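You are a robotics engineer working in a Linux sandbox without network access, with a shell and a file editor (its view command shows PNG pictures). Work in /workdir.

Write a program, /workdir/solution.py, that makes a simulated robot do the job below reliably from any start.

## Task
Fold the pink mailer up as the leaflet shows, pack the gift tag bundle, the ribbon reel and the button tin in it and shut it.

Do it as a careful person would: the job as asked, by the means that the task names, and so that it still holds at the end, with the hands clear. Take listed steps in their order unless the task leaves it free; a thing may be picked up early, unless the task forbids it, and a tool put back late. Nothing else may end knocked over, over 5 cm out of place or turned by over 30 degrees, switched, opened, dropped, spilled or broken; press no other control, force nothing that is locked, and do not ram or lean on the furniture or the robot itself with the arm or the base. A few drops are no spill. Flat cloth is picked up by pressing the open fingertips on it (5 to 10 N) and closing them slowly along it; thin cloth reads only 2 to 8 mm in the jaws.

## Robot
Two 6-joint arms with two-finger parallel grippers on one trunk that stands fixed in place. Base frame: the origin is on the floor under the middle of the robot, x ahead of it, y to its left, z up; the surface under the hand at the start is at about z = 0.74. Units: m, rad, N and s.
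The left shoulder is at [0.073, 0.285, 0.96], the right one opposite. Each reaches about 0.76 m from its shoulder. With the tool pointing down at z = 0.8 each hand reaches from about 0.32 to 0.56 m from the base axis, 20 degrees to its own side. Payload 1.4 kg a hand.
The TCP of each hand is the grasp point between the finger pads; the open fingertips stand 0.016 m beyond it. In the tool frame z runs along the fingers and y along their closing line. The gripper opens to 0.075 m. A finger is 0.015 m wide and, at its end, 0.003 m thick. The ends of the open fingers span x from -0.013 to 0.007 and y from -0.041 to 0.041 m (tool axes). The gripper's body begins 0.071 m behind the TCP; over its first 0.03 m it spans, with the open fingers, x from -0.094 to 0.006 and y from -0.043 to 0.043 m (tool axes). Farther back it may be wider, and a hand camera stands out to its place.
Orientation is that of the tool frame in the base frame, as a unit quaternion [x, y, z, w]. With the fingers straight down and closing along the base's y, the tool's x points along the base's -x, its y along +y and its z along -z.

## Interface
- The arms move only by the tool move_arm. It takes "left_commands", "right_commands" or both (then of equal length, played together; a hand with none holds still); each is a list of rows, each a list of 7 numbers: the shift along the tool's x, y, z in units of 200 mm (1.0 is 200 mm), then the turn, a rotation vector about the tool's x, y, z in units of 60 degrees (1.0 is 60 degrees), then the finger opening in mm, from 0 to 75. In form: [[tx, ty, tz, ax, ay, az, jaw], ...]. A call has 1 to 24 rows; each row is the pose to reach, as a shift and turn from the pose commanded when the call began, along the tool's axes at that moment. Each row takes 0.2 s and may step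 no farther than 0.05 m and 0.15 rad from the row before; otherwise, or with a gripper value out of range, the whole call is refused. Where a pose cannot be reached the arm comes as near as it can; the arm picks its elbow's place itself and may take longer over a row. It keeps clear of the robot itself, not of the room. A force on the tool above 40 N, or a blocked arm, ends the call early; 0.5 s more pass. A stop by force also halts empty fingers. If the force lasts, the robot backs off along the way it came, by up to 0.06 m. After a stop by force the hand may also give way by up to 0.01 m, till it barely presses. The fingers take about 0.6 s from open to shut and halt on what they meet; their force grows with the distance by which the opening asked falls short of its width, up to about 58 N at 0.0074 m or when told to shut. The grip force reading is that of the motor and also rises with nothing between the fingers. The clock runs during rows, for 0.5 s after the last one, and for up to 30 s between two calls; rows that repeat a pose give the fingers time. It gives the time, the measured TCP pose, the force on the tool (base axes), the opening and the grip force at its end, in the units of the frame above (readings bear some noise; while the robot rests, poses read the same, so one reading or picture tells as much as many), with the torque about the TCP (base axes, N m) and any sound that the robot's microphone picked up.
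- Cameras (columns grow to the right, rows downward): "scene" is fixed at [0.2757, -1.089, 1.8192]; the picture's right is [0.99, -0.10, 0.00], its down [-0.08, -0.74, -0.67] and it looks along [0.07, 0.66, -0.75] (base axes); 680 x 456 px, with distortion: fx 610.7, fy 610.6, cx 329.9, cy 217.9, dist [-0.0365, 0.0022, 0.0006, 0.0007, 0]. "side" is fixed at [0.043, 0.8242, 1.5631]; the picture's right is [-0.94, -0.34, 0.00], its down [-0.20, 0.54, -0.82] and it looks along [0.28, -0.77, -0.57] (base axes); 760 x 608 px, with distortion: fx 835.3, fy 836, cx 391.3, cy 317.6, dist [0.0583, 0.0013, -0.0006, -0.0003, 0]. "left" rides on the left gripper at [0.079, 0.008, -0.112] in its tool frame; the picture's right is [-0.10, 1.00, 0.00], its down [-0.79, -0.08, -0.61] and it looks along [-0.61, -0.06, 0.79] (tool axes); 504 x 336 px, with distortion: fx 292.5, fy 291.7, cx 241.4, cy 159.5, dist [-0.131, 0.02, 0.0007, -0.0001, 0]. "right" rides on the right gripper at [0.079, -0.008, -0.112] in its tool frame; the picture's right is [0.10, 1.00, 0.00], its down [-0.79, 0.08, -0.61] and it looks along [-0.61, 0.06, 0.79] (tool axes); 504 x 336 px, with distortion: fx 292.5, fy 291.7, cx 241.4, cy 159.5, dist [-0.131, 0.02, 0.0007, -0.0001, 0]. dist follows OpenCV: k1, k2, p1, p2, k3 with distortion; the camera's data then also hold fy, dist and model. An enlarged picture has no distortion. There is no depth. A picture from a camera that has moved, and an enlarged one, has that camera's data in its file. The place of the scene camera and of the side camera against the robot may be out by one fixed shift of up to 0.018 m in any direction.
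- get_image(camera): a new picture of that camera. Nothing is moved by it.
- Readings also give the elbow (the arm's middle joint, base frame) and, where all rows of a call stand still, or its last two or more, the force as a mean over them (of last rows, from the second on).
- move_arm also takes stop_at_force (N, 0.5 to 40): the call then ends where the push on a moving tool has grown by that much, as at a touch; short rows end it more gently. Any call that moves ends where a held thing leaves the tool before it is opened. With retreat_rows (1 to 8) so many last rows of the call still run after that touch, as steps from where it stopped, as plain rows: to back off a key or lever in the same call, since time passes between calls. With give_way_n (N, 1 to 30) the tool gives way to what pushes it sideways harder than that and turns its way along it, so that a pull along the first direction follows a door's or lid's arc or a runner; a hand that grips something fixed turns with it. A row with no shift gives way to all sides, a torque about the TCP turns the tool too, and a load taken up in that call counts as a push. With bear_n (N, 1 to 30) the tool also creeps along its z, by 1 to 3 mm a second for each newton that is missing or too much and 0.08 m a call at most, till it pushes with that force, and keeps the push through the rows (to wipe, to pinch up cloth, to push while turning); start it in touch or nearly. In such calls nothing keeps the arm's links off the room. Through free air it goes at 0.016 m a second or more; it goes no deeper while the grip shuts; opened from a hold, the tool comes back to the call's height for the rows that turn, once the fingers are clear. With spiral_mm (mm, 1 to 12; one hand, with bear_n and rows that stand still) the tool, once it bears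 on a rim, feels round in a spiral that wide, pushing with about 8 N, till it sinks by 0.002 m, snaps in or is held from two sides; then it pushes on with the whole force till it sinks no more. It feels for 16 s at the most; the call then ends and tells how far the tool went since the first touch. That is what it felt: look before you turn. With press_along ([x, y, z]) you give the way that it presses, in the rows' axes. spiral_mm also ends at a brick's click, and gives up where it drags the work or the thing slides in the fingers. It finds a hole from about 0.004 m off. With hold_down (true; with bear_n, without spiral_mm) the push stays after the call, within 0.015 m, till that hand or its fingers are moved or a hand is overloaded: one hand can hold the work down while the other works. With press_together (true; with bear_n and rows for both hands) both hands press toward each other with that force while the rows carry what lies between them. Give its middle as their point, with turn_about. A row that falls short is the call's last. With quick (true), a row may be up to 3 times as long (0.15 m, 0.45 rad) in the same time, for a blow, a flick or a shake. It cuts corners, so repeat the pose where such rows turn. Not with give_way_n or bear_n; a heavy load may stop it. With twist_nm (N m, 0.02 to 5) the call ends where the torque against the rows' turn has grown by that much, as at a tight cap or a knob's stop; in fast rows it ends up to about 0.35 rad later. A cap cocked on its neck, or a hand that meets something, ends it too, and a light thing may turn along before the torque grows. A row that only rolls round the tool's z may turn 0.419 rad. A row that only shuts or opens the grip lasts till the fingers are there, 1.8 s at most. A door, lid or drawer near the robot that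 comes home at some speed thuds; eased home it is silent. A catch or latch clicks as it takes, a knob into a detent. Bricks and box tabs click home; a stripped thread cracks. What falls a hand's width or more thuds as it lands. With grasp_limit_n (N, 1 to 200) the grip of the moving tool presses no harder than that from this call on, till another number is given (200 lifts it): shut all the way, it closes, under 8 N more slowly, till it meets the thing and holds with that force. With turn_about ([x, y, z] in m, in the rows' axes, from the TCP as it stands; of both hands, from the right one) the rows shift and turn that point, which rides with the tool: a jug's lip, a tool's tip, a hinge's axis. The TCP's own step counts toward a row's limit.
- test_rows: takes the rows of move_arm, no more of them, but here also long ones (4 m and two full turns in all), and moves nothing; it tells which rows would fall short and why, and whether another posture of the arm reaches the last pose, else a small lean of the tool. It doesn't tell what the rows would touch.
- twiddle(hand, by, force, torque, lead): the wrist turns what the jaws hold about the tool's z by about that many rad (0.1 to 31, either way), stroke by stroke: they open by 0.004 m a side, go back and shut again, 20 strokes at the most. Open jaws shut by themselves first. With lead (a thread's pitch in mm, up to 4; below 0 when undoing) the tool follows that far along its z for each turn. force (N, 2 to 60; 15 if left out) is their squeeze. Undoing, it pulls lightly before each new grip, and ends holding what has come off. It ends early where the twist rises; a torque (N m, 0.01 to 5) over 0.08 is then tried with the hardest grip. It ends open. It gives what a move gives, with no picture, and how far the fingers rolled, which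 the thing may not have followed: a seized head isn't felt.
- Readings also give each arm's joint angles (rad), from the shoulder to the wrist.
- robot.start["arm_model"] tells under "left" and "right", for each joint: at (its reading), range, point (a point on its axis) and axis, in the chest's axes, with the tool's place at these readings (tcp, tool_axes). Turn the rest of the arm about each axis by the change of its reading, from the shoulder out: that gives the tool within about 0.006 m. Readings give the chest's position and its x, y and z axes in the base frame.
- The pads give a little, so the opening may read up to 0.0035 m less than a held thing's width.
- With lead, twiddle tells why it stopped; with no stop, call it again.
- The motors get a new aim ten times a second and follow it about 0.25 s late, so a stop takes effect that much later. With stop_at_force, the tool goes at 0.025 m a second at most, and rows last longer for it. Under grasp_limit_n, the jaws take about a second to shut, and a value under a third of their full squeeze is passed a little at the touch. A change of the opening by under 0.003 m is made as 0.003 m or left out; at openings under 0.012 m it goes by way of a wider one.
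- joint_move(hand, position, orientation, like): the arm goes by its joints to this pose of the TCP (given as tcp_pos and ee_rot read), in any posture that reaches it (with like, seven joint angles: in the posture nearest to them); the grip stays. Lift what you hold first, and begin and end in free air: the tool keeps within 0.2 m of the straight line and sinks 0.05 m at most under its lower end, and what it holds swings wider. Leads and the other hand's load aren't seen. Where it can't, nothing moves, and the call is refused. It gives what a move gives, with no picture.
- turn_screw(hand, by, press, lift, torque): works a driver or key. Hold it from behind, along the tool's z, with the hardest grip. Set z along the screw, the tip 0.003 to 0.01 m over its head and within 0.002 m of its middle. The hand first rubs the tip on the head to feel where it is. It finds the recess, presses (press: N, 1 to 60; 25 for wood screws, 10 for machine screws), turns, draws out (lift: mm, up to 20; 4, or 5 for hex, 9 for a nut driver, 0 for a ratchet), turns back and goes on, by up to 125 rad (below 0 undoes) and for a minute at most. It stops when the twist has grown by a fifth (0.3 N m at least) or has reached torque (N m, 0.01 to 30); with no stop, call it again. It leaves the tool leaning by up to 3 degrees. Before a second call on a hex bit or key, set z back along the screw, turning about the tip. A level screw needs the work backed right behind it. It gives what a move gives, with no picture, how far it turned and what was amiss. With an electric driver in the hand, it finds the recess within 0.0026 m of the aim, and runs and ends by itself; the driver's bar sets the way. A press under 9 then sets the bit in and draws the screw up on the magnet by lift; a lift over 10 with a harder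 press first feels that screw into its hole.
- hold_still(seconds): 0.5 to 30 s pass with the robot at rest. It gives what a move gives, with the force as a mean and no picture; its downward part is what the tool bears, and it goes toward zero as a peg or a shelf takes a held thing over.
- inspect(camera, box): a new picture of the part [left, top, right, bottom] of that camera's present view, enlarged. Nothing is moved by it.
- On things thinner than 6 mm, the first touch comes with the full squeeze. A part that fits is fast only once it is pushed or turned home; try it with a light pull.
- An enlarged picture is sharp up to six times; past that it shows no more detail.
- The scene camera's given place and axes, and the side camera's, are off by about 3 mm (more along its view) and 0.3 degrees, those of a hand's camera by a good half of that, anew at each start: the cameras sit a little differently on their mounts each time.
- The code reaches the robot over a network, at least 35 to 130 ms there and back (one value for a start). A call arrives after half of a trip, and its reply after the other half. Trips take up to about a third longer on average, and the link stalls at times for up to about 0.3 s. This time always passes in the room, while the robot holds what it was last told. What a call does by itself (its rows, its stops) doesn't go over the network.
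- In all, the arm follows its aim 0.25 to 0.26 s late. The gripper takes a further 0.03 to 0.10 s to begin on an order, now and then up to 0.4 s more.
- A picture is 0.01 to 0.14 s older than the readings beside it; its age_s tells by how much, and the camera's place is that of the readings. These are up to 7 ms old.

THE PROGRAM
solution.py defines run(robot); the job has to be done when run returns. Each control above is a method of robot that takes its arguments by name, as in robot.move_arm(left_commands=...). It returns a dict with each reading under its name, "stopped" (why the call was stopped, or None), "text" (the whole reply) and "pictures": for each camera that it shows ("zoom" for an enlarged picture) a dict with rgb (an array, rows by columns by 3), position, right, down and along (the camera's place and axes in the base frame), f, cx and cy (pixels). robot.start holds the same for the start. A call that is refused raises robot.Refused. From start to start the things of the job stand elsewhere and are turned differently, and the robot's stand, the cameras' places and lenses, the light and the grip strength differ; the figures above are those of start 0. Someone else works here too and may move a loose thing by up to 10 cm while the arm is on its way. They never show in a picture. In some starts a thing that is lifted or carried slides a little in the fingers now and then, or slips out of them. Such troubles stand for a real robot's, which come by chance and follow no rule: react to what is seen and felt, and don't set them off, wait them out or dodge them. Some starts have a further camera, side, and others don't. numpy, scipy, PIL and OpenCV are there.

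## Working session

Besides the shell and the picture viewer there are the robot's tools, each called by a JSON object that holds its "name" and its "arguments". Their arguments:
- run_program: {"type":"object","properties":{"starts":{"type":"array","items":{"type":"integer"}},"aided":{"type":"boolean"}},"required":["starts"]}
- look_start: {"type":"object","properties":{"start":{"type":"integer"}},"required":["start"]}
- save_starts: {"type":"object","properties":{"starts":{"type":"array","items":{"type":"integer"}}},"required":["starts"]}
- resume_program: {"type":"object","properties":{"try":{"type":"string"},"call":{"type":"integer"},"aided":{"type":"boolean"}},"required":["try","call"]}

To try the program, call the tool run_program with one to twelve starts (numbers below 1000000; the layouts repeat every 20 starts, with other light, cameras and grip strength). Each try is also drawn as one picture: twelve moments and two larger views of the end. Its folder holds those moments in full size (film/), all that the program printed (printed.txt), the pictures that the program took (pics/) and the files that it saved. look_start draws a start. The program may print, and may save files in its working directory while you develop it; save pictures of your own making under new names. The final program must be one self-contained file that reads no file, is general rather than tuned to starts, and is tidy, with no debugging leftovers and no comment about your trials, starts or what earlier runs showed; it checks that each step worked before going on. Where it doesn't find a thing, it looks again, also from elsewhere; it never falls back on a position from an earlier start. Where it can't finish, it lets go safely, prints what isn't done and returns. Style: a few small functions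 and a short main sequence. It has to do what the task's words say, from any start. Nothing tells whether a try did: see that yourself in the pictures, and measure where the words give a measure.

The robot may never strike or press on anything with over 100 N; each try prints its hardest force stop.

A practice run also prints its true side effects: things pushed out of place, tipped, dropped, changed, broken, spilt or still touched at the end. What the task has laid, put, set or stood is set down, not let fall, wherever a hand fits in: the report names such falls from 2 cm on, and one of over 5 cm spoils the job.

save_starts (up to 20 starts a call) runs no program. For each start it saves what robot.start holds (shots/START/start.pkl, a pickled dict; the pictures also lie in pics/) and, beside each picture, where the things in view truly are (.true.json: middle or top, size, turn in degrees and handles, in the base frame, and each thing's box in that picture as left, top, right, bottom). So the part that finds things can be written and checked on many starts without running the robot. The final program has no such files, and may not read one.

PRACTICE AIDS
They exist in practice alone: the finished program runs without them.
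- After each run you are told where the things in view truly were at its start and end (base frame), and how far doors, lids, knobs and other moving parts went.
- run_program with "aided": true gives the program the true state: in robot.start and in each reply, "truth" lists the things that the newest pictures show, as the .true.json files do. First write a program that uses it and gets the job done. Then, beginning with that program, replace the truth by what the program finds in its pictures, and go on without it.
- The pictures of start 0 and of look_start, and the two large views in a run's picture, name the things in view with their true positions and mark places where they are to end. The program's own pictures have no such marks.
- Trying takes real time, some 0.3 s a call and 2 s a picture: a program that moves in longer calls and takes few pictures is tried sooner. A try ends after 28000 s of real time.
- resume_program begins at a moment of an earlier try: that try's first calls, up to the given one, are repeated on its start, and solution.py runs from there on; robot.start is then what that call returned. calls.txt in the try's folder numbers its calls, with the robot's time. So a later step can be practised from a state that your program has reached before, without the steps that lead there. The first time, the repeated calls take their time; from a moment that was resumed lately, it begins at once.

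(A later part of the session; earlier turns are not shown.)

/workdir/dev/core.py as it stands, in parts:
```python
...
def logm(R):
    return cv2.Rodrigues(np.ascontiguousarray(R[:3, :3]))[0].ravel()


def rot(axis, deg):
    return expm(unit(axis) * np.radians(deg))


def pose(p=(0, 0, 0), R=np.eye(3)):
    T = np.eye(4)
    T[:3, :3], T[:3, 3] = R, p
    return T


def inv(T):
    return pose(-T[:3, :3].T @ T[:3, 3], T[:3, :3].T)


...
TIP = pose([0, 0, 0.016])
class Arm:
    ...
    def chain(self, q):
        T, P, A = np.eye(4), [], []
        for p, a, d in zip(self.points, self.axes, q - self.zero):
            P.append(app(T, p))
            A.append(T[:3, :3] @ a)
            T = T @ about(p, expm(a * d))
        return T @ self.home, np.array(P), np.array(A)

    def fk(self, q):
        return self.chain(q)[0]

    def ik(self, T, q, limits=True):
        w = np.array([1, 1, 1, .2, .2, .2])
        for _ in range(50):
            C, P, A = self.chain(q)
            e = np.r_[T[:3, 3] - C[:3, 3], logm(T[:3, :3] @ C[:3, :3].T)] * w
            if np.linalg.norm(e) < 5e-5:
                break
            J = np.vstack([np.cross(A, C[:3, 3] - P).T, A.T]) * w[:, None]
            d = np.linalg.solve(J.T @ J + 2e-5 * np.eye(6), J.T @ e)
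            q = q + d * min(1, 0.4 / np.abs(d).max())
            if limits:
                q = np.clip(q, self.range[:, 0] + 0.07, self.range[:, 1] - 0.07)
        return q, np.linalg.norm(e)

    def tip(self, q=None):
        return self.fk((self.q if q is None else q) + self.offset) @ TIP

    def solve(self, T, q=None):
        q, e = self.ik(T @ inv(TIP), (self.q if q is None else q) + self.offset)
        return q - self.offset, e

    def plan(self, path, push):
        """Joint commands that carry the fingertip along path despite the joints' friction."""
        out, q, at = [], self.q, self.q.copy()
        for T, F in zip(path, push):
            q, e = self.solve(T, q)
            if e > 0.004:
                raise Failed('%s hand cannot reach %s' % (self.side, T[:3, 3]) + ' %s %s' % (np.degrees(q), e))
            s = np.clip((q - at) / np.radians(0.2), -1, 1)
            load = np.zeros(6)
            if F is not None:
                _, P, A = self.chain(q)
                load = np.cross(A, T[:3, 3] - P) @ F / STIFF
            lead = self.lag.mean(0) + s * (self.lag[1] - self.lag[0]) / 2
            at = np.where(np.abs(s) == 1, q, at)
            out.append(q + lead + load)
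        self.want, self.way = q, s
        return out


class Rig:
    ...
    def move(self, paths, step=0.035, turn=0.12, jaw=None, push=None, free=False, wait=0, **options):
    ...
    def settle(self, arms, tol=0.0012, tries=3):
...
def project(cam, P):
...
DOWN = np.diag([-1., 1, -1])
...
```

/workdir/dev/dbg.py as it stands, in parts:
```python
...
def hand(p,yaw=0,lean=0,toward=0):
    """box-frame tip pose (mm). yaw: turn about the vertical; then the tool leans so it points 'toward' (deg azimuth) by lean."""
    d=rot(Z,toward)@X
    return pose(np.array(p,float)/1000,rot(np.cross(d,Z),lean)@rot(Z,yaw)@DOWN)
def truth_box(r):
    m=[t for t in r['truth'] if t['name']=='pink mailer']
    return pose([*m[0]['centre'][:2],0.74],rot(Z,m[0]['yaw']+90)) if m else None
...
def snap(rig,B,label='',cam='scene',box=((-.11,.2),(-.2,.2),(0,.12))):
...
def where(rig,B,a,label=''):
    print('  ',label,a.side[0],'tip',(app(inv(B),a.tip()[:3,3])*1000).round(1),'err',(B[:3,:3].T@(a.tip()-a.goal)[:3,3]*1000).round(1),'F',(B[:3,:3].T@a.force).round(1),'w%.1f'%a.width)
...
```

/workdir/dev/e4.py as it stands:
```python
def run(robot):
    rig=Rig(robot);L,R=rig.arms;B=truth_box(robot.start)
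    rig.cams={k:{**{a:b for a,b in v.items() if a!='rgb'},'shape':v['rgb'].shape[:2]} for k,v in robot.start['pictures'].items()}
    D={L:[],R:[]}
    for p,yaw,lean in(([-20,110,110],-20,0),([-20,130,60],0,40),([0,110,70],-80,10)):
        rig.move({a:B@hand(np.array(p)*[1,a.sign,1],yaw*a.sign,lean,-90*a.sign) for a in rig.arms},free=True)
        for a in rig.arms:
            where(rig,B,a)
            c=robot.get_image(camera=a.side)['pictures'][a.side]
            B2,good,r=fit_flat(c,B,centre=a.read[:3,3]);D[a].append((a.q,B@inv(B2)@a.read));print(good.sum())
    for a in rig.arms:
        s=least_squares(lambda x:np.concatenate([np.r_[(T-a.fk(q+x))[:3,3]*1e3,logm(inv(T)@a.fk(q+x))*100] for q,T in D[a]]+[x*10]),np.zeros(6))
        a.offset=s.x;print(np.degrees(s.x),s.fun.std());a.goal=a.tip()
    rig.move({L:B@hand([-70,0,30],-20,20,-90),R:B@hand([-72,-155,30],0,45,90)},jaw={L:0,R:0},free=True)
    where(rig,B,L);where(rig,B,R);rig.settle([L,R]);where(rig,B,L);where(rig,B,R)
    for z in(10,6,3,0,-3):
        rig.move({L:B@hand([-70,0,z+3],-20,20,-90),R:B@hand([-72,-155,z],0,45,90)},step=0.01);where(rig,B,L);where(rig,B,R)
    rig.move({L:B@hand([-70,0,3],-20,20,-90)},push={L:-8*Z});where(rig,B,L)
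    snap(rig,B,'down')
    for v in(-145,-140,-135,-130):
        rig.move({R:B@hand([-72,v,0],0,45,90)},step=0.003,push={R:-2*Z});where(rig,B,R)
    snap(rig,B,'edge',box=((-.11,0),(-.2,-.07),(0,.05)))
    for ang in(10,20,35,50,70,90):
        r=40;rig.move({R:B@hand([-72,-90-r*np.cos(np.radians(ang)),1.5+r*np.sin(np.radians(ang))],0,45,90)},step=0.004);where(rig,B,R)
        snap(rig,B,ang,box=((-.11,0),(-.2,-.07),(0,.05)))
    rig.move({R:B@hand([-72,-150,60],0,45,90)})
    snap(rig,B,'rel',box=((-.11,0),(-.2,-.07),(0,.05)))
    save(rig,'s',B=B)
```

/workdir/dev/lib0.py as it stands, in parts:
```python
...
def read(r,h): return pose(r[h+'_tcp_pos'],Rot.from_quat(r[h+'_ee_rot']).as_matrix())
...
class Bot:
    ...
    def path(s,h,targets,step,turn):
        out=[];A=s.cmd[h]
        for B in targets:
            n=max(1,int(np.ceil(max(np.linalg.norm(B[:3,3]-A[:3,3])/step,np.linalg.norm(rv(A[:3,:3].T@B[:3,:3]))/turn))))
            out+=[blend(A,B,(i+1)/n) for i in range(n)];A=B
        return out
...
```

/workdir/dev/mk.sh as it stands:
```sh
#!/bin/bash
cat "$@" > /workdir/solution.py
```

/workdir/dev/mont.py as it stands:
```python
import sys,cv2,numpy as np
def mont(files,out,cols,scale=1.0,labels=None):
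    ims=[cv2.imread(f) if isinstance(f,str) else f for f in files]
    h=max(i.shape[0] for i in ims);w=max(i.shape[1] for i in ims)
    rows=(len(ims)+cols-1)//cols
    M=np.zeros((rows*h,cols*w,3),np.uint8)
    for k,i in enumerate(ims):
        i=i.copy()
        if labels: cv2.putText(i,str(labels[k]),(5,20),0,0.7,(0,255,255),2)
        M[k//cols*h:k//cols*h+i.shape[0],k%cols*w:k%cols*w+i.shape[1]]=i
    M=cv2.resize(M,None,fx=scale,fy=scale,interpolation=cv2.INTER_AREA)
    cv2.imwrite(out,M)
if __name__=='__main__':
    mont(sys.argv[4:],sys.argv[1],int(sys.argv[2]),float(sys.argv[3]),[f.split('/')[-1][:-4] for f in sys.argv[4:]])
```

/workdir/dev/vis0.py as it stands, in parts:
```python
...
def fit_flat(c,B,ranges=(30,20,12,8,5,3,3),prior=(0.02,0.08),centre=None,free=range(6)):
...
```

{"name": "run_program", "arguments": {"starts": [7], "aided": true}}

```text
start 7: the program crashed; ended at 0 s after 0 calls; force stops 0; side effects: none; picture: runs/007_start7/film.png
truly, at the start (base frame, m): pink mailer middle [0.439, -0.23, 0.741], turned -99.0 degrees; gift tag bundle middle [0.649, 0.013, 0.748], turned -175.0 degrees; pink mailer inside top [0.443, -0.23, 0.743], turned -99.0 degrees; ribbon reel middle [0.337, -0.422, 0.748], turned 146.0 degrees; button tin middle [0.465, -0.52, 0.748], turned 70.0 degrees; pink mailer left front ear middle [0.381, -0.107, 0.741], turned to -0.0 degrees (shut 90.0, open 0.0); pink mailer right front ear middle [0.346, -0.329, 0.741], turned to -0.0 degrees (shut 90.0, open 0.0); pink mailer front wall middle [0.362, -0.218, 0.741], turned to 0.0 degrees (shut 90.0, open 0.0); pink mailer left wall top middle [0.462, -0.082, 0.741], turned to 0.0 degrees (shut 90.0, open 0.0); pink mailer left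 inner wall middle [0.467, -0.053, 0.741], turned to 0.0 degrees (shut 90.0, open 0.0); pink mailer left outer wall middle [0.458, -0.111, 0.741], turned to -0.0 degrees (shut 90.0, open 0.0); pink mailer right inner wall middle [0.411, -0.406, 0.741], turned to -0.0 degrees (shut 90.0, open 0.0); pink mailer right wall top middle [0.416, -0.378, 0.741], turned to -0.0 degrees (shut 90.0, open 0.0); pink mailer right outer wall middle [0.42, -0.348, 0.741], turned to -0.0 degrees (shut 90.0, open 0.0); pink mailer right back ear middle [0.497, -0.353, 0.741], turned to 0.0 degrees (shut 90.0, open 0.0); pink mailer left back ear middle [0.532, -0.131, 0.741], turned to 0.0 degrees (shut 90.0, open 0.0)
truly, at the end (base frame, m): pink mailer middle [0.439, -0.23, 0.741], turned -99.0 degrees; gift tag bundle middle [0.649, 0.013, 0.748], turned -175.0 degrees; pink mailer inside top [0.443, -0.23, 0.743], turned -99.0 degrees; ribbon reel middle [0.337, -0.422, 0.748], turned 146.0 degrees; button tin middle [0.465, -0.52, 0.748], turned 70.0 degrees; pink mailer left front ear middle [0.381, -0.107, 0.741], turned to -0.0 degrees (shut 90.0, open 0.0); pink mailer right front ear middle [0.346, -0.329, 0.741], turned to -0.0 degrees (shut 90.0, open 0.0); pink mailer front wall middle [0.362, -0.218, 0.741], turned to 0.0 degrees (shut 90.0, open 0.0); pink mailer left wall top middle [0.462, -0.082, 0.741], turned to 0.0 degrees (shut 90.0, open 0.0); pink mailer left inner wall middle [0.467, -0.053, 0.741], turned to 0.0 degrees (shut 90.0, open 0.0); pink mailer left outer wall middle [0.458, -0.111, 0.741], turned to -0.0 degrees (shut 90.0, open 0.0); pink mailer right inner wall middle [0.411, -0.406, 0.741], turned to -0.0 degrees (shut 90.0, open 0.0); pink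 mailer right wall top middle [0.416, -0.378, 0.741], turned to -0.0 degrees (shut 90.0, open 0.0); pink mailer right outer wall middle [0.42, -0.348, 0.741], turned to -0.0 degrees (shut 90.0, open 0.0); pink mailer right back ear middle [0.497, -0.353, 0.741], turned to 0.0 degrees (shut 90.0, open 0.0); pink mailer left back ear middle [0.532, -0.131, 0.741], turned to 0.0 degrees (shut 90.0, open 0.0)
truly, parts that move: pink mailer left front ear turns from 90 (shut) to 0 (open) degrees: -0 at the start, -0 to -0 on the way, -0 at the end; pink mailer right front ear turns from 90 (shut) to 0 (open) degrees: -0 at the start, -0 to -0 on the way, -0 at the end; pink mailer front wall turns from 90 (shut) to 0 (open) degrees: 0 at the start, 0 to 0 on the way, 0 at the end; pink mailer left wall top turns from 90 (shut) to 0 (open) degrees: 0 at the start, 0 to 0 on the way, 0 at the end; pink mailer left inner wall turns from 90 (shut) to 0 (open) degrees: 0 at the start, 0 to 0 on the way, 0 at the end; pink mailer left outer wall turns from 90 (shut) to 0 (open) degrees: -0 at the start, -0 to -0 on the way, -0 at the end; pink mailer right inner wall turns from 90 (shut) to 0 (open) degrees: -0 at the start, -0 to -0 on the way, -0 at the end; pink mailer right wall top turns from 90 (shut) to 0 (open) degrees: -0 at the start, -0 to -0 on the way, -0 at the end
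Traceback (most recent call last):
  File "solution.py", line 324, in run
    rig.move({a:B@hand(np.array(p)*[1,a.sign,1],yaw*a.sign,lean,-90*a.sign) for a in rig.arms},free=True)
    ~~~~~~~~^^^^^^^^^^^^^^^^^^^^^^^^^^^^^^^^^^^^^^^^^^^^^^^^^^^^^^^^^^^^^^^^^^^^^^^^^^^^^^^^^^^^^^^^^^^^^
  File "solution.py", line 207, in move
    commands[a] = a.plan(p, [F(T) if callable(F) else F for T in p])
                  ~~~~~~^^^^^^^^^^^^^^^^^^^^^^^^^^^^^^^^^^^^^^^^^^^^
  File "solution.py", line 145, in plan
    raise Failed('%s hand cannot reach %s' % (self.side, T[:3, 3]) + ' %s %s' % (np.degrees(q), e))
<run_path>.Failed: left hand cannot reach [ 0.32 -0.06  0.91] [50.06 53.35 39.66 83.99 89.06 39.65] 0.013206839205371976
```

```bash
cd /workdir; cat > dev/a7.py <<'E'
exec(open('dev/core.py').read())
st=pickle.load(open('shots/8/start.pkl','rb'));a=Arm(st,'left')
print(a.range*57.3)
for yaw in (0,180,90):
 print('yaw',yaw)
 for z in(.745,.8,.86,.95):
  s=''
  for lean in(-45,-30,-15,0,15,30,45,60):
    ok=[];q=np.radians([0,30,90,40,90,0])
    for r in np.arange(.1,.8,.01):
        T=pose([.06+r,.3,z],rot(Y,-lean)@rot(Z,yaw)@DOWN)
        a.range[5]=[-4,4]
        q2,e=a.ik(T@inv(TIP),np.radians([0,30,90,40,90,yaw]))
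        if e<1e-3: ok.append(r)
    s+=' %d:[%s]'%(lean,'%.2f-%.2f'%(min(ok),max(ok)) if ok else '')
  print(z,s)
E
python3 dev/a7.py
cat > dev/a8.py <<'E'
exec(open('dev/core.py').read());exec(open('dev/vis0.py').read())
import sys,json,glob;sys.path.insert(0,'dev');from mont import mont
ims=[]
for s in range(20):
    st=pickle.load(open(f'shots/{s}/start.pkl','rb'))
    c=st['pictures']['scene']
    x,y=np.meshgrid(np.arange(0.05,0.95,.003),np.arange(.7,-.7,-.003));px=project(c,np.stack([x,y,0*x+.74],-1)).astype(np.float32)
    im=cv2.remap(c['rgb'][...,::-1].copy(),px[...,0],px[...,1],cv2.INTER_LINEAR)
    for g in np.arange(.1,.9,.1): cv2.line(im,(int((g-.05)/.003),0),(int((g-.05)/.003),8),(0,255,255))
    for sy in(.3,-.3): cv2.circle(im,(3,int((.7-sy)/.003)),int(.45/.003),(0,255,0))
    ims.append(im)
    print(s,'side' in st['pictures'],c['position'].round(2),c['f'],st['left_tcp_pos'],st['right_tcp_pos'])
mont(ims,'v/a.png',7,0.95,list(range(20)))
E
python3 dev/a8.py
```

```text
[[-148.01  173.01]
 [ -88.01  118.01]
 [   2.    175.01]
 [ -88.01   88.01]
 [   2.    178.01]
 [-118.01  118.01]]
yaw 0
0.745  -45:[0.10-0.25] -30:[0.10-0.33] -15:[0.10-0.42] 0:[0.10-0.49] 15:[0.14-0.55] 30:[0.21-0.62] 45:[0.28-0.68] 60:[0.35-0.73]
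0.8  -45:[0.10-0.23] -30:[0.10-0.31] -15:[0.10-0.40] 0:[0.10-0.48] 15:[0.10-0.55] 30:[0.17-0.62] 45:[0.26-0.68] 60:[0.33-0.73]
0.86  -45:[0.10-0.17] -30:[0.10-0.26] -15:[0.10-0.36] 0:[0.10-0.46] 15:[0.10-0.53] 30:[0.10-0.60] 45:[0.15-0.67] 60:[0.30-0.73]
0.95  -45:[] -30:[] -15:[0.11-0.22] 0:[0.10-0.38] 15:[0.10-0.49] 30:[0.10-0.57] 45:[0.10-0.64] 60:[0.18-0.71]
yaw 180
0.745  -45:[0.10-0.28] -30:[0.10-0.39] -15:[0.10-0.49] 0:[0.16-0.57] 15:[0.23-0.64] 30:[0.29-0.70] 45:[0.34-0.74] 60:[0.46-0.76]
0.8  -45:[0.10-0.23] -30:[0.10-0.35] -15:[0.10-0.47] 0:[0.10-0.57] 15:[0.20-0.64] 30:[0.29-0.70] 45:[0.34-0.74] 60:[0.42-0.77]
0.86  -45:[] -30:[0.10-0.27] -15:[0.10-0.42] 0:[0.10-0.54] 15:[0.10-0.62] 30:[0.21-0.69] 45:[0.33-0.74] 60:[0.37-0.78]
0.95  -45:[] -30:[] -15:[] 0:[0.16-0.47] 15:[0.14-0.59] 30:[0.13-0.66] 45:[0.20-0.73] 60:[0.33-0.77]
yaw 90
0.745  -45:[0.10-0.27] -30:[0.10-0.36] -15:[0.10-0.45] 0:[0.11-0.53] 15:[0.18-0.60] 30:[0.25-0.66] 45:[0.30-0.71] 60:[0.10-0.75]
0.8  -45:[0.10-0.23] -30:[0.10-0.33] -15:[0.10-0.43] 0:[0.10-0.52] 15:[0.13-0.59] 30:[0.22-0.66] 45:[0.30-0.71] 60:[0.10-0.75]
0.86  -45:[0.10-0.16] -30:[0.10-0.27] -15:[0.10-0.39] 0:[0.10-0.50] 15:[0.10-0.58] 30:[0.10-0.64] 45:[0.10-0.71] 60:[0.10-0.75]
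0.95  -45:[] -30:[] -15:[] 0:[0.11-0.42] 15:[0.10-0.54] 30:[0.11-0.61] 45:[0.14-0.68] 60:[0.16-0.74]
0 True [ 0.28 -1.09  1.82] 610.7 [0.2748, 0.0121, 0.9527] [0.2052, -0.6185, 0.9491]
1 True [-0.02  0.84  1.53] 610.7 [0.2728, 0.0327, 0.9518] [0.3477, -0.2852, 0.9505]
2 True [0.06 0.63 1.35] 608.6 [0.2747, 0.0251, 0.9517] [0.3386, -0.296, 0.9889]
3 True [-0.02  1.05  1.55] 610.7 [0.3617, 0.158, 0.9504] [0.3144, -0.1095, 0.972]
4 True [0.29 0.52 1.35] 504.3 [0.275, -0.0092, 0.9523] [0.2707, -0.2882, 0.9481]
5 True [0.57 0.46 1.89] 610.7 [0.2643, -0.0497, 0.9539] [0.2834, -0.3582, 0.9488]
6 True [-0.2  -1.08  2.05] 610.7 [0.2748, -0.0058, 0.9533] [0.276, -0.2833, 0.95]
7 True [ 0.14 -0.91  1.31] 610.7 [0.268, -0.0358, 0.9535] [0.2953, -0.39, 1.0213]
8 True [-0.35 -0.85  2.21] 610.7 [0.2608, 0.0896, 1.0132] [0.2949, -0.5583, 0.952]
9 True [0.16 0.68 1.43] 576.0 [0.3513, 0.1847, 0.9511] [0.356, -0.17, 0.9511]
10 True [0.1  0.84 1.66] 610.7 [0.2687, 0.0561, 0.9508] [0.3136, -0.238, 0.9505]
11 True [0.21 0.68 1.35] 610.7 [0.3279, 0.0736, 0.9515] [0.3586, -0.3067, 0.9491]
12 True [ 0.77 -0.6   1.43] 437.9 [0.3638, 0.1618, 0.9508] [0.3585, -0.165, 0.951]
13 True [0.09 0.91 1.58] 610.7 [0.3181, 0.0922, 0.9524] [0.3584, -0.2388, 0.9502]
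14 True [0.18 0.79 1.65] 610.7 [0.2755, -0.0076, 0.9532] [0.3172, -0.3217, 0.9493]
15 True [0.11 0.81 1.75] 610.7 [0.2982, 0.1574, 1.0103] [0.2753, -0.4459, 0.9984]
16 True [-0.07  1.1   1.8 ] 610.7 [0.2738, 0.0267, 0.9521] [0.2732, -0.2883, 0.9786]
17 True [0.31 0.44 1.62] 481.1 [0.319, 0.1057, 0.95] [0.2779, -0.1845, 1.0146]
18 True [-0.01  0.99  1.51] 610.7 [0.2585, 0.0948, 1.0001] [0.3402, -0.2046, 0.9491]
19 True [0.1  0.67 1.34] 610.7 [0.303, 0.1406, 1.0205] [0.3078, -0.1258, 0.9741]
```

View /workdir/v/a.png

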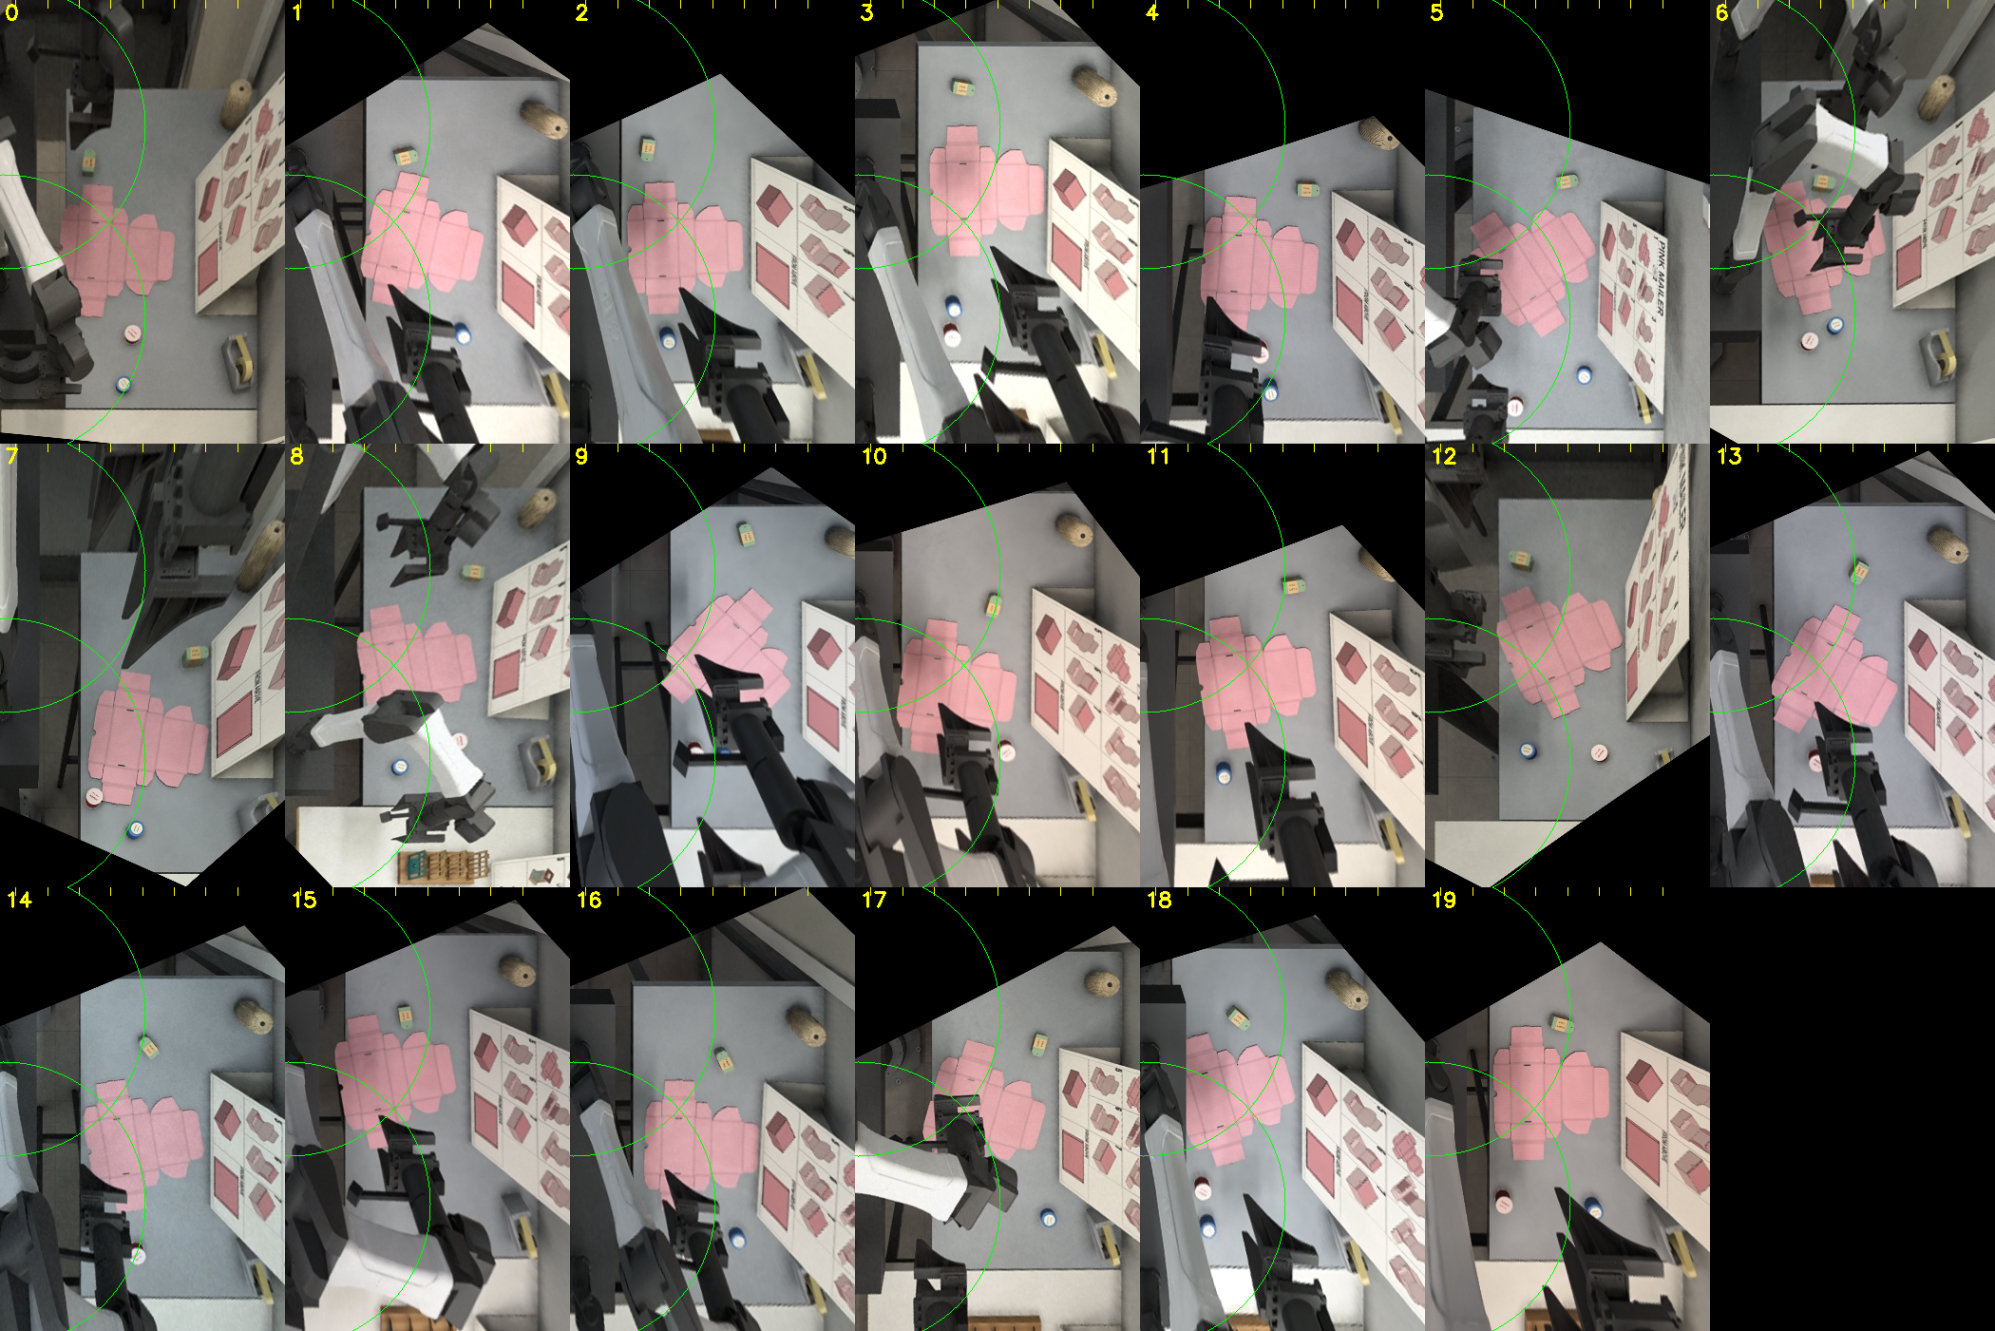

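```bash
cd /workdir
python3 - <<'E'
import re
s=open('/workdir/dev/core.py').read()
old=s[s.index("    def ik(self"):s.index("    def tip(self")]
new='''    def ik(self, T, q, limits=True, tool=np.eye(4)):
        """Joint angles for a pose; at a joint's end the place is kept and the turn gives."""
        w = np.array([1, 1, 1, .03, .03, .03])
        lo, hi = self.range[:, 0] + 0.08, self.range[:, 1] - 0.08
        for _ in range(50):
            C, P, A = self.chain(q)
            C = C @ tool
            e = np.r_[T[:3, 3] - C[:3, 3], logm(T[:3, :3] @ C[:3, :3].T)] * w
            J = np.vstack([np.cross(A, C[:3, 3] - P).T, A.T]) * w[:, None]
            d = np.linalg.solve(J.T @ J + 5e-6 * np.eye(6), J.T @ e)
            if limits:
                J[:, ((q <= lo) & (d < 0)) | ((q >= hi) & (d > 0))] = 0
                d = np.linalg.solve(J.T @ J + 5e-6 * np.eye(6), J.T @ e)
            if np.abs(d).max() < 2e-4:
                break
            q = q + d * min(1, 0.3 / np.abs(d).max())
            if limits:
                q = np.clip(q, lo, hi)
        return q, (np.linalg.norm(e[:3]), np.linalg.norm(e[3:]) / w[3])

'''
s=s.replace(old,new)
s=s.replace('''        q, e = self.ik(T @ inv(TIP), (self.q if q is None else q) + self.offset)
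        return q - self.offset, e''','''        return self.ik(T, self.q if q is None else q, tool=TIP, offset=self.offset)''')
s=s.replace("limits=True, tool=np.eye(4)):","limits=True, tool=np.eye(4), offset=0):").replace("            C, P, A = self.chain(q)\n            C = C @ tool","            C, P, A = self.chain(q + offset)\n            C = C @ tool")
s=s.replace("if e > 0.004:","if e[0] > 0.004 or e[1] > 0.6:")
open('/workdir/dev/core.py','w').write(s)
s=open('/workdir/dev/e4.py').read()
s=s.replace("box=((-.11,0),(-.2,-.07),(0,.05))","cam='side',box=((-.11,0),(-.2,-.07),(0,.05))")
open('/workdir/dev/e4.py','w').write(s)
import pickle
for k in range(20): print(k,pickle.load(open(f'/workdir/shots/{k}/start.pkl','rb'))['pictures']['side']['position'].round(2),end='; ')
E
dev/mk.sh dev/core.py dev/vis0.py dev/dbg.py dev/e4.py
```

```text
0 [0.04 0.82 1.56]; 1 [ 0.74 -0.7   1.35]; 2 [-0.14  1.16  1.86]; 3 [-0.92  1.37  2.01]; 4 [ 0.45 -0.9   1.35]; 5 [ 0.16 -0.77  1.54]; 6 [ 0.67 -0.61  1.5 ]; 7 [-0.14 -1.5   1.67]; 8 [0.14 0.63 1.36]; 9 [-0.18  1.3   1.72]; 10 [0.65 0.5  1.44]; 11 [ 0.2  -0.81  1.41]; 12 [-0.26  1.11  1.88]; 13 [0.69 0.61 1.38]; 14 [0.73 0.42 1.46]; 15 [0.68 0.52 1.49]; 16 [0.15 0.52 1.38]; 17 [ 0.71 -1.3   1.9 ]; 18 [ 0.15 -1.08  1.51]; 19 [-0.13 -1.26  1.73]; 
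```

{"name": "run_program", "arguments": {"starts": [11], "aided": true}}

```text
start 11: the program crashed; ended at 31 s after 38 calls; force stops 0; side effects: none; picture: runs/008_start11/film.png
truly, at the start (base frame, m): pink mailer middle [0.339, -0.037, 0.741], turned -82.0 degrees; gift tag bundle middle [0.522, 0.272, 0.748], turned -171.0 degrees; pink mailer inside top [0.343, -0.037, 0.743], turned -82.0 degrees; ribbon reel middle [0.521, -0.421, 0.748], turned 140.0 degrees; button tin middle [0.308, -0.31, 0.748], turned 10.0 degrees; pink mailer left outer wall middle [0.322, 0.082, 0.741], turned to -0.0 degrees (shut 90.0, open 0.0); pink mailer left wall top middle [0.317, 0.111, 0.741], turned to -0.0 degrees (shut 90.0, open 0.0); pink mailer left inner wall middle [0.313, 0.14, 0.741], turned to 0.0 degrees (shut 90.0, open 0.0); pink mailer left back ear middle [0.399, 0.085, 0.741], turned to 0.0 degrees (shut 90.0, open 0.0); pink mailer left front ear middle [0.247, 0.063, 0.741], turned to -0.0 degrees (shut 90.0, open 0.0); pink mailer right inner wall middle [0.364, -0.214, 0.741], turned to 0.0 degrees (shut 90.0, open 0.0); pink mailer right wall top middle [0.36, -0.186, 0.741], turned to -0.0 degrees (shut 90.0, open 0.0); pink mailer back wall middle [0.416, -0.026, 0.741], turned to -0.0 degrees (shut 90.0, open 0.0); pink mailer front wall middle [0.262, -0.048, 0.741], turned to 0.0 degrees (shut 90.0, open 0.0); pink mailer right outer wall middle [0.356, -0.156, 0.741], turned to -0.0 degrees (shut 90.0, open 0.0); pink mailer left lid wing middle [0.478, 0.085, 0.741], turned to 0.0 degrees (shut 90.0, open 0.0)
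truly, at the end (base frame, m): pink mailer middle [0.339, -0.034, 0.741], turned -83.0 degrees; gift tag bundle middle [0.522, 0.272, 0.748], turned -171.0 degrees; pink mailer inside top [0.343, -0.033, 0.743], turned -83.0 degrees; ribbon reel middle [0.521, -0.421, 0.748], turned 140.0 degrees; button tin middle [0.308, -0.31, 0.748], turned 10.0 degrees; pink mailer front wall middle [0.262, -0.044, 0.742], turned to 0.0 degrees (shut 90.0, open 0.0); pink mailer right front ear middle [0.277, -0.155, 0.742], turned to -0.0 degrees (shut 90.0, open 0.0); pink mailer right inner wall middle [0.362, -0.211, 0.742], turned to -0.0 degrees (shut 90.0, open 0.0); pink mailer right wall top middle [0.358, -0.182, 0.742], turned to -0.0 degrees (shut 90.0, open 0.0); pink mailer right outer wall middle [0.354, -0.153, 0.742], turned to 0.0 degrees (shut 90.0, open 0.0); pink mailer left front ear middle [0.248, 0.068, 0.742], turned to -0.0 degrees (shut 90.0, open 0.0); pink mailer left outer wall middle [0.323, 0.085, 0.742], turned to 0.0 degrees (shut 90.0, open 0.0); pink mailer back wall middle [0.416, -0.024, 0.741], turned to 0.0 degrees (shut 90.0, open 0.0); pink mailer left wall top middle [0.32, 0.115, 0.742], turned to -0.0 degrees (shut 90.0, open 0.0); pink mailer right back ear middle [0.429, -0.135, 0.742], turned to 0.0 degrees (shut 90.0, open 0.0); pink mailer left back ear middle [0.4, 0.088, 0.742], turned to 0.0 degrees (shut 90.0, open 0.0)
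truly, parts that move: pink mailer left outer wall turns from 90 (shut) to 0 (open) degrees: -0 at the start, -0 to -0 on the way, 0 at the end; pink mailer left wall top turns from 90 (shut) to 0 (open) degrees: -0 at the start, -0 to -0 on the way, -0 at the end; pink mailer left inner wall turns from 90 (shut) to 0 (open) degrees: 0 at the start, 0 to 0 on the way, 0 at the end; pink mailer left back ear turns from 90 (shut) to 0 (open) degrees: 0 at the start, 0 to 0 on the way, 0 at the end; pink mailer left front ear turns from 90 (shut) to 0 (open) degrees: -0 at the start, -0 to -0 on the way, -0 at the end; pink mailer right inner wall turns from 90 (shut) to 0 (open) degrees: 0 at the start, 0 to 0 on the way, -0 at the end; pink mailer right wall top turns from 90 (shut) to 0 (open) degrees: -0 at the start, -0 to -0 on the way, -0 at the end; pink mailer back wall turns from 90 (shut) to 0 (open) degrees: -0 at the start, -0 to -0 on the way, 0 at the end
[-1.3  2.3 22.4] F [-2.3  3.   2.8] w0.0
    r tip [ -71.7 -155.    10.2] err [ 0.3  0.  10.2] F [-2.2  0.6  3.8] w0.0
STOP None [('left hand out of reach, approached as far as the arm can', "row 1 (row 1: the arm would meet the robot's body; short by 0.038 m and 0.035 rad)")]
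    l tip [-71.3   2.3  25.4] err [-1.3  2.3 25.4] F [-2.4  2.4  3.9] w0.0
    r tip [ -73.  -155.     5.1] err [-1.  -0.   8.1] F [-4.2  0.7  2.7] w0.0
STOP None [('left hand out of reach, approached as far as the arm can', "row 1 (row 1: the arm would meet the robot's body; short by 0.029 m and 0.052 rad)")]
    l tip [-71.3   2.3  25.3] err [-1.3  2.3 22.3] F [-0.4  2.1  3.7] w0.0
[down] t=18 box [0. 0. 1.] yaw 0 tilt 0 
    r tip [ -71.  -146.6    6. ] err [ 1.  -1.6  6. ] F [ 3.4 -3.3 -3.7] w0.0
    r tip [ -73.2 -140.7    4.9] err [-1.2 -0.7  4.9] F [ 3.8 -3.6 -4.1] w0.0
    r tip [ -72.4 -136.7    3.7] err [-0.4 -1.7  3.7] F [ 3.5 -3.7 -4.6] w0.0
    r tip [ -73.1 -130.3    4.8] err [-1.1 -0.3  4.8] F [ 4.4 -3.3 -3.3] w0.0
[edge] t=22 box [0. 3. 1.] yaw -1 tilt 0 
    r tip [ -70.7 -129.9   17.6] err [ 1.3 -0.6  9.1] F [ 3.1 -2.4 -5.3] w0.0
[10] t=23 box [0. 3. 1.] yaw -1 tilt 0 
    r tip [ -75.1 -126.8   24.8] err [-3.1  0.8  9.6] F [ 3.  -2.  -3.8] w0.0
[20] t=24 box [0. 3. 1.] yaw -1 tilt 0 
    r tip [ -73.1 -122.2   36.5] err [-1.1  0.6 12. ] F [ 3.5 -1.4 -3.6] w0.0
[35] t=26 box [0. 3. 1.] yaw -1 tilt 0 
    r tip [ -74.  -114.6   43.9] err [-2.   1.2 11.7] F [ 4.6 -3.5 -3.8] w0.0
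[50] t=27 box [0. 3. 1.] yaw -1 tilt 0 
    r tip [ -71.1 -102.3   49.6] err [ 0.9  1.4 10.5] F [ 5.4 -2.9 -3.8] w0.0
[70] t=28 box [0. 3. 1.] yaw -1 tilt 0 
    r tip [-70.5 -89.7  52.1] err [ 1.5  0.3 10.6] F [ 5.7 -3.3 -4. ] w0.0
[90] t=30 box [0. 3. 1.] yaw -1 tilt 0 
[rel] t=31 box [0. 3. 1.] yaw -1 tilt 0 
Traceback (most recent call last):
  File "solution.py", line 351, in run
    save(rig,'s',B=B)
    ~~~~^^^^^^^^^^^^^
  File "solution.py", line 323, in save
    pickle.dump(dict(arms=rig.arms,cams=rig.cams,n=getattr(rig.robot,'_n',None),**kw),open(name+'.pkl','wb'))
    ~~~~~~~~~~~^^^^^^^^^^^^^^^^^^^^^^^^^^^^^^^^^^^^^^^^^^^^^^^^^^^^^^^^^^^^^^^^^^^^^^^^^^^^^^^^^^^^^^^^^^^^^^
_pickle.PicklingError: Can't pickle <class '<run_path>.Arm'>: import of module '<run_path>' failed
```

```bash
cd /workdir; head -32 runs/008_start11/printed.txt | cut -c1-220; python3 dev/mont.py v/a.png 4 0.7 runs/008_start11/film/0[3-9]*.png runs/008_start11/film/10*.png
```

```text
    l tip [-21.1 111.8 107.6] err [-1.1  1.8 -2.4] F [-0.1  0.6  2.7] w75.0
234
    r tip [ -21.8 -106.9  106.7] err [-1.8  3.1 -3.3] F [-6.4 -2.1  0.2] w75.0
251
    l tip [-27.6 137.5  53.9] err [-7.6  7.5 -6.1] F [-0.3 -1.3  4.1] w75.0
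197
    r tip [ -24.8 -133.1   56.9] err [-4.8 -3.1 -3.1] F [0.5 0.6 2.9] w75.0
211
    l tip [ -3.  109.6  69.6] err [-3.  -0.4 -0.4] F [-4.7  6.  -0.8] w75.0
223
    r tip [  -0.9 -109.3   69.7] err [-0.9  0.7 -0.3] F [ 6.8  2.1 -1.2] w75.0
216
[-2.79  0.16 -0.12  1.24 -4.17 -1.03] 0.8178409722736208
[-0.27 -0.42  0.75 -0.18 -0.46 -0.86] 0.6651668681151766
    l tip [-67.2  -0.   30.9] err [ 2.8 -0.   0.9] F [ 2.  -0.8  2.9] w0.0
    r tip [ -73.8 -154.1   29.7] err [-1.8  0.9 -0.3] F [ 1.  -0.7  3. ] w0.0
    l tip [-70.1   0.6  29.9] err [-0.1  0.6 -0.1] F [-1.7  5.6  0.7] w0.0
    r tip [ -72.7 -154.6   30.3] err [-0.7  0.4  0.3] F [ 3.7 -1.7 -4. ] w0.0
STOP None [('left hand out of reach, approached as far as the arm can', "row 1 (row 1: the arm would meet the robot's body; short by 0.006 m and 0.035 rad)")]
    l tip [-71.2   2.3  25.5] err [-1.2  2.3 12.5] F [-1.7  2.8  3. ] w0.0
    r tip [ -72.2 -155.4   20.6] err [-0.2 -0.4 10.6] F [-0.6 -0.   2.7] w0.0
STOP None [('left hand out of reach, approached as far as the arm can', "row 1 (row 1: the arm would meet the robot's body; short by 0.028 m and 0.035 rad)")]
    l tip [-71.2   2.3  25.4] err [-1.2  2.3 16.4] F [-0.8  3.   2.2] w0.0
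    r tip [ -72.9 -155.    15.3] err [-0.9 -0.   9.3] F [-2.3  0.2  3.2] w0.0
STOP None [('left hand out of reach, approached as far as the arm can', "row 1 (row 1: the arm would meet the robot's body; short by 0.031 m and 0.035 rad)")]
    l tip [-71.3   2.3  25.4] err [-1.3  2.3 19.4] F [-0.7  1.7  3.1] w0.0
    r tip [ -71.1 -155.6   12.2] err [ 0.9 -0.6  9.2] F [-1.   1.2  3.9] w0.0
STOP None [('left hand out of reach, approached as far as the arm can', "row 1 (row 1: the arm would meet the robot's body; short by 0.033 m and 0.035 rad)")]
    l tip [-71.3   2.3  25.4] err [-1.3  2.3 22.4] F [-2.3  3.   2.8] w0.0
    r tip [ -71.7 -155.    10.2] err [ 0.3  0.  10.2] F [-2.2  0.6  3.8] w0.0
STOP None [('left hand out of reach, approached as far as the arm can', "row 1 (row 1: the arm would meet the robot's body; short by 0.038 m and 0.035 rad)")]
    l tip [-71.3   2.3  25.4] err [-1.3  2.3 25.4] F [-2.4  2.4  3.9] w0.0
```

View /workdir/v/a.png

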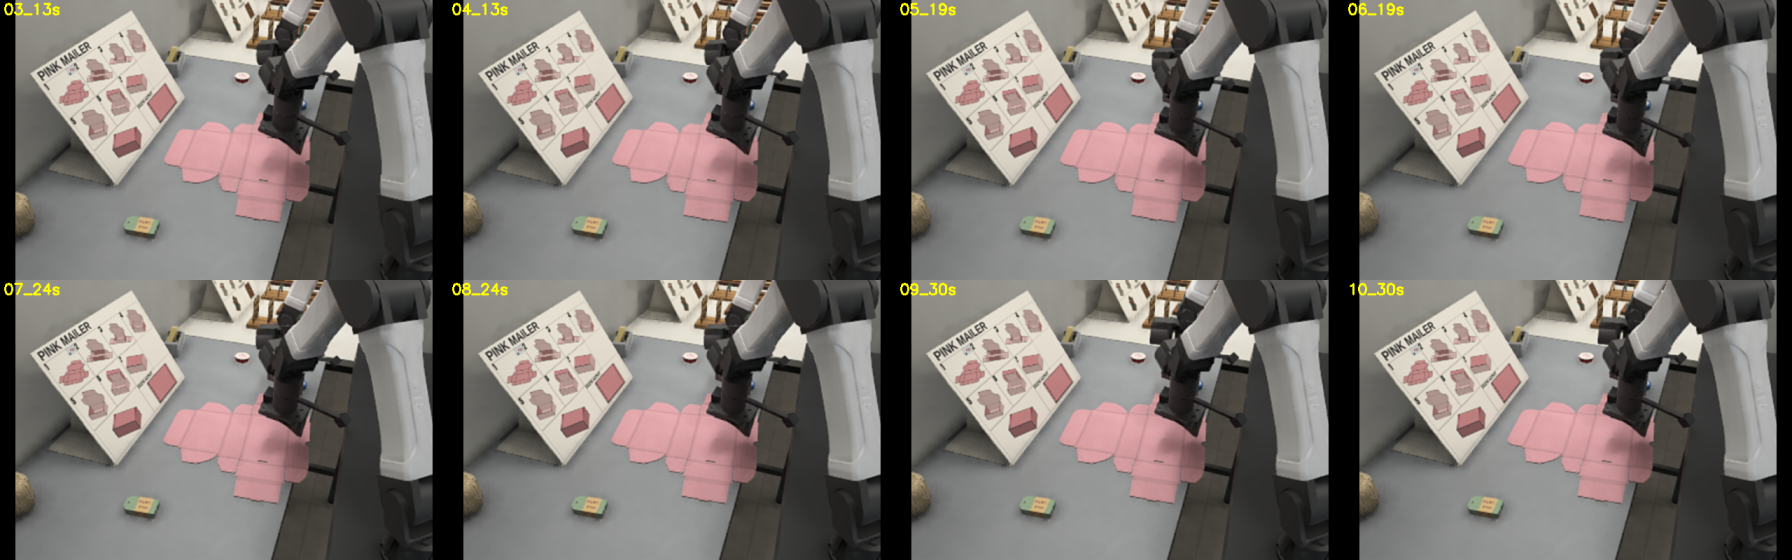

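```bash
cd /workdir
cat >> dev/dbg.py <<'E'
import os,copy
class Count:
    def __init__(s,robot,n=0): s.r=robot;s.n=n;s.start=robot.start;s.Refused=robot.Refused
    def __getattr__(s,k):
        f=getattr(s.r,k)
        def g(**kw):
            s.n+=1;return f(**kw)
        return g
def save(rig,name,**kw):
    os.makedirs('/workdir/ck',exist_ok=True)
    pickle.dump(dict(arms=[a.__dict__ for a in rig.arms],cams=rig.cams,n=rig.robot.n,kw=kw),open('/workdir/ck/%s.pkl'%name,'wb'))
    print('CHECKPOINT',name,'call',rig.robot.n)
def load(robot,name):
    d=pickle.load(open('/workdir/ck/%s.pkl'%name,'rb'))
    rig=Rig.__new__(Rig);rig.robot=Count(robot,d['n']);rig.cams=d['cams'];rig.arms=[];rig.reply={'clock':0}
    for s in d['arms']:
        a=Arm.__new__(Arm);a.__dict__=s;rig.arms.append(a)
    return rig,d['kw']
def begin(robot):
    rig=Rig(Count(robot));B=truth_box(robot.start)
    rig.cams={k:{**{a:b for a,b in v.items() if a!='rgb'},'shape':v['rgb'].shape[:2]} for k,v in robot.start['pictures'].items()}
    D={a:[] for a in rig.arms}
    for p,yaw,lean in(([-20,110,110],-20,0),([-20,130,60],0,40),([0,110,70],-80,10)):
        rig.move({a:B@hand(np.array(p)*[1,a.sign,1],yaw*a.sign,lean,-90*a.sign) for a in rig.arms},free=True)
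        for a in rig.arms:
            c=rig.robot.get_image(camera=a.side)['pictures'][a.side]
            B2,good,r=fit_flat(c,B,centre=a.read[:3,3]);D[a].append((a.q,B@inv(B2)@a.read))
    for a in rig.arms:
        s=least_squares(lambda x:np.concatenate([np.r_[(T-a.fk(q+x))[:3,3]*1e3,logm(inv(T)@a.fk(q+x))*100] for q,T in D[a]]+[x*10]),np.zeros(6))
        a.offset=s.x;print(np.degrees(s.x),s.fun.std());a.goal=a.tip()
    return rig,B
E
cat > dev/e4.py <<'E'
def run(robot):
    rig,B=begin(robot);L,R=rig.arms
    save(rig,'cal1',B=B)
    HL=lambda z:B@hand([-65,0,z],-50,20,-90)
    rig.move({L:HL(30),R:B@hand([-72,-155,30],0,45,90)},jaw={L:0,R:0},free=True)
    where(rig,B,L);where(rig,B,R);rig.settle([L,R]);where(rig,B,L);where(rig,B,R)
    for z in(10,6,3,0,-3):
        rig.move({L:HL(z+3),R:B@hand([-72,-155,z],0,45,90)},step=0.01);where(rig,B,L);where(rig,B,R)
    rig.move({L:HL(2)},push={L:-8*Z});where(rig,B,L)
    save(rig,'down1',B=B)
    bx=dict(cam='side',box=((-.11,0),(-.2,-.07),(0,.05)))
    for v in(-145,-140,-135,-130):
        rig.move({R:B@hand([-72,v,0],0,45,90)},step=0.003,push={R:-2*Z});where(rig,B,R)
    snap(rig,B,'edge',**bx)
    for ang in(10,20,35,50,70,90):
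        r=40;rig.move({R:B@hand([-72,-90-r*np.cos(np.radians(ang)),1.5+r*np.sin(np.radians(ang))],0,45,90)},step=0.004);where(rig,B,R)
        snap(rig,B,ang,**bx)
    rig.move({R:B@hand([-72,-150,60],0,45,90)})
    snap(rig,B,'rel',**bx)
E
dev/mk.sh dev/core.py dev/vis0.py dev/dbg.py dev/e4.py
```

```text
(no output)
```

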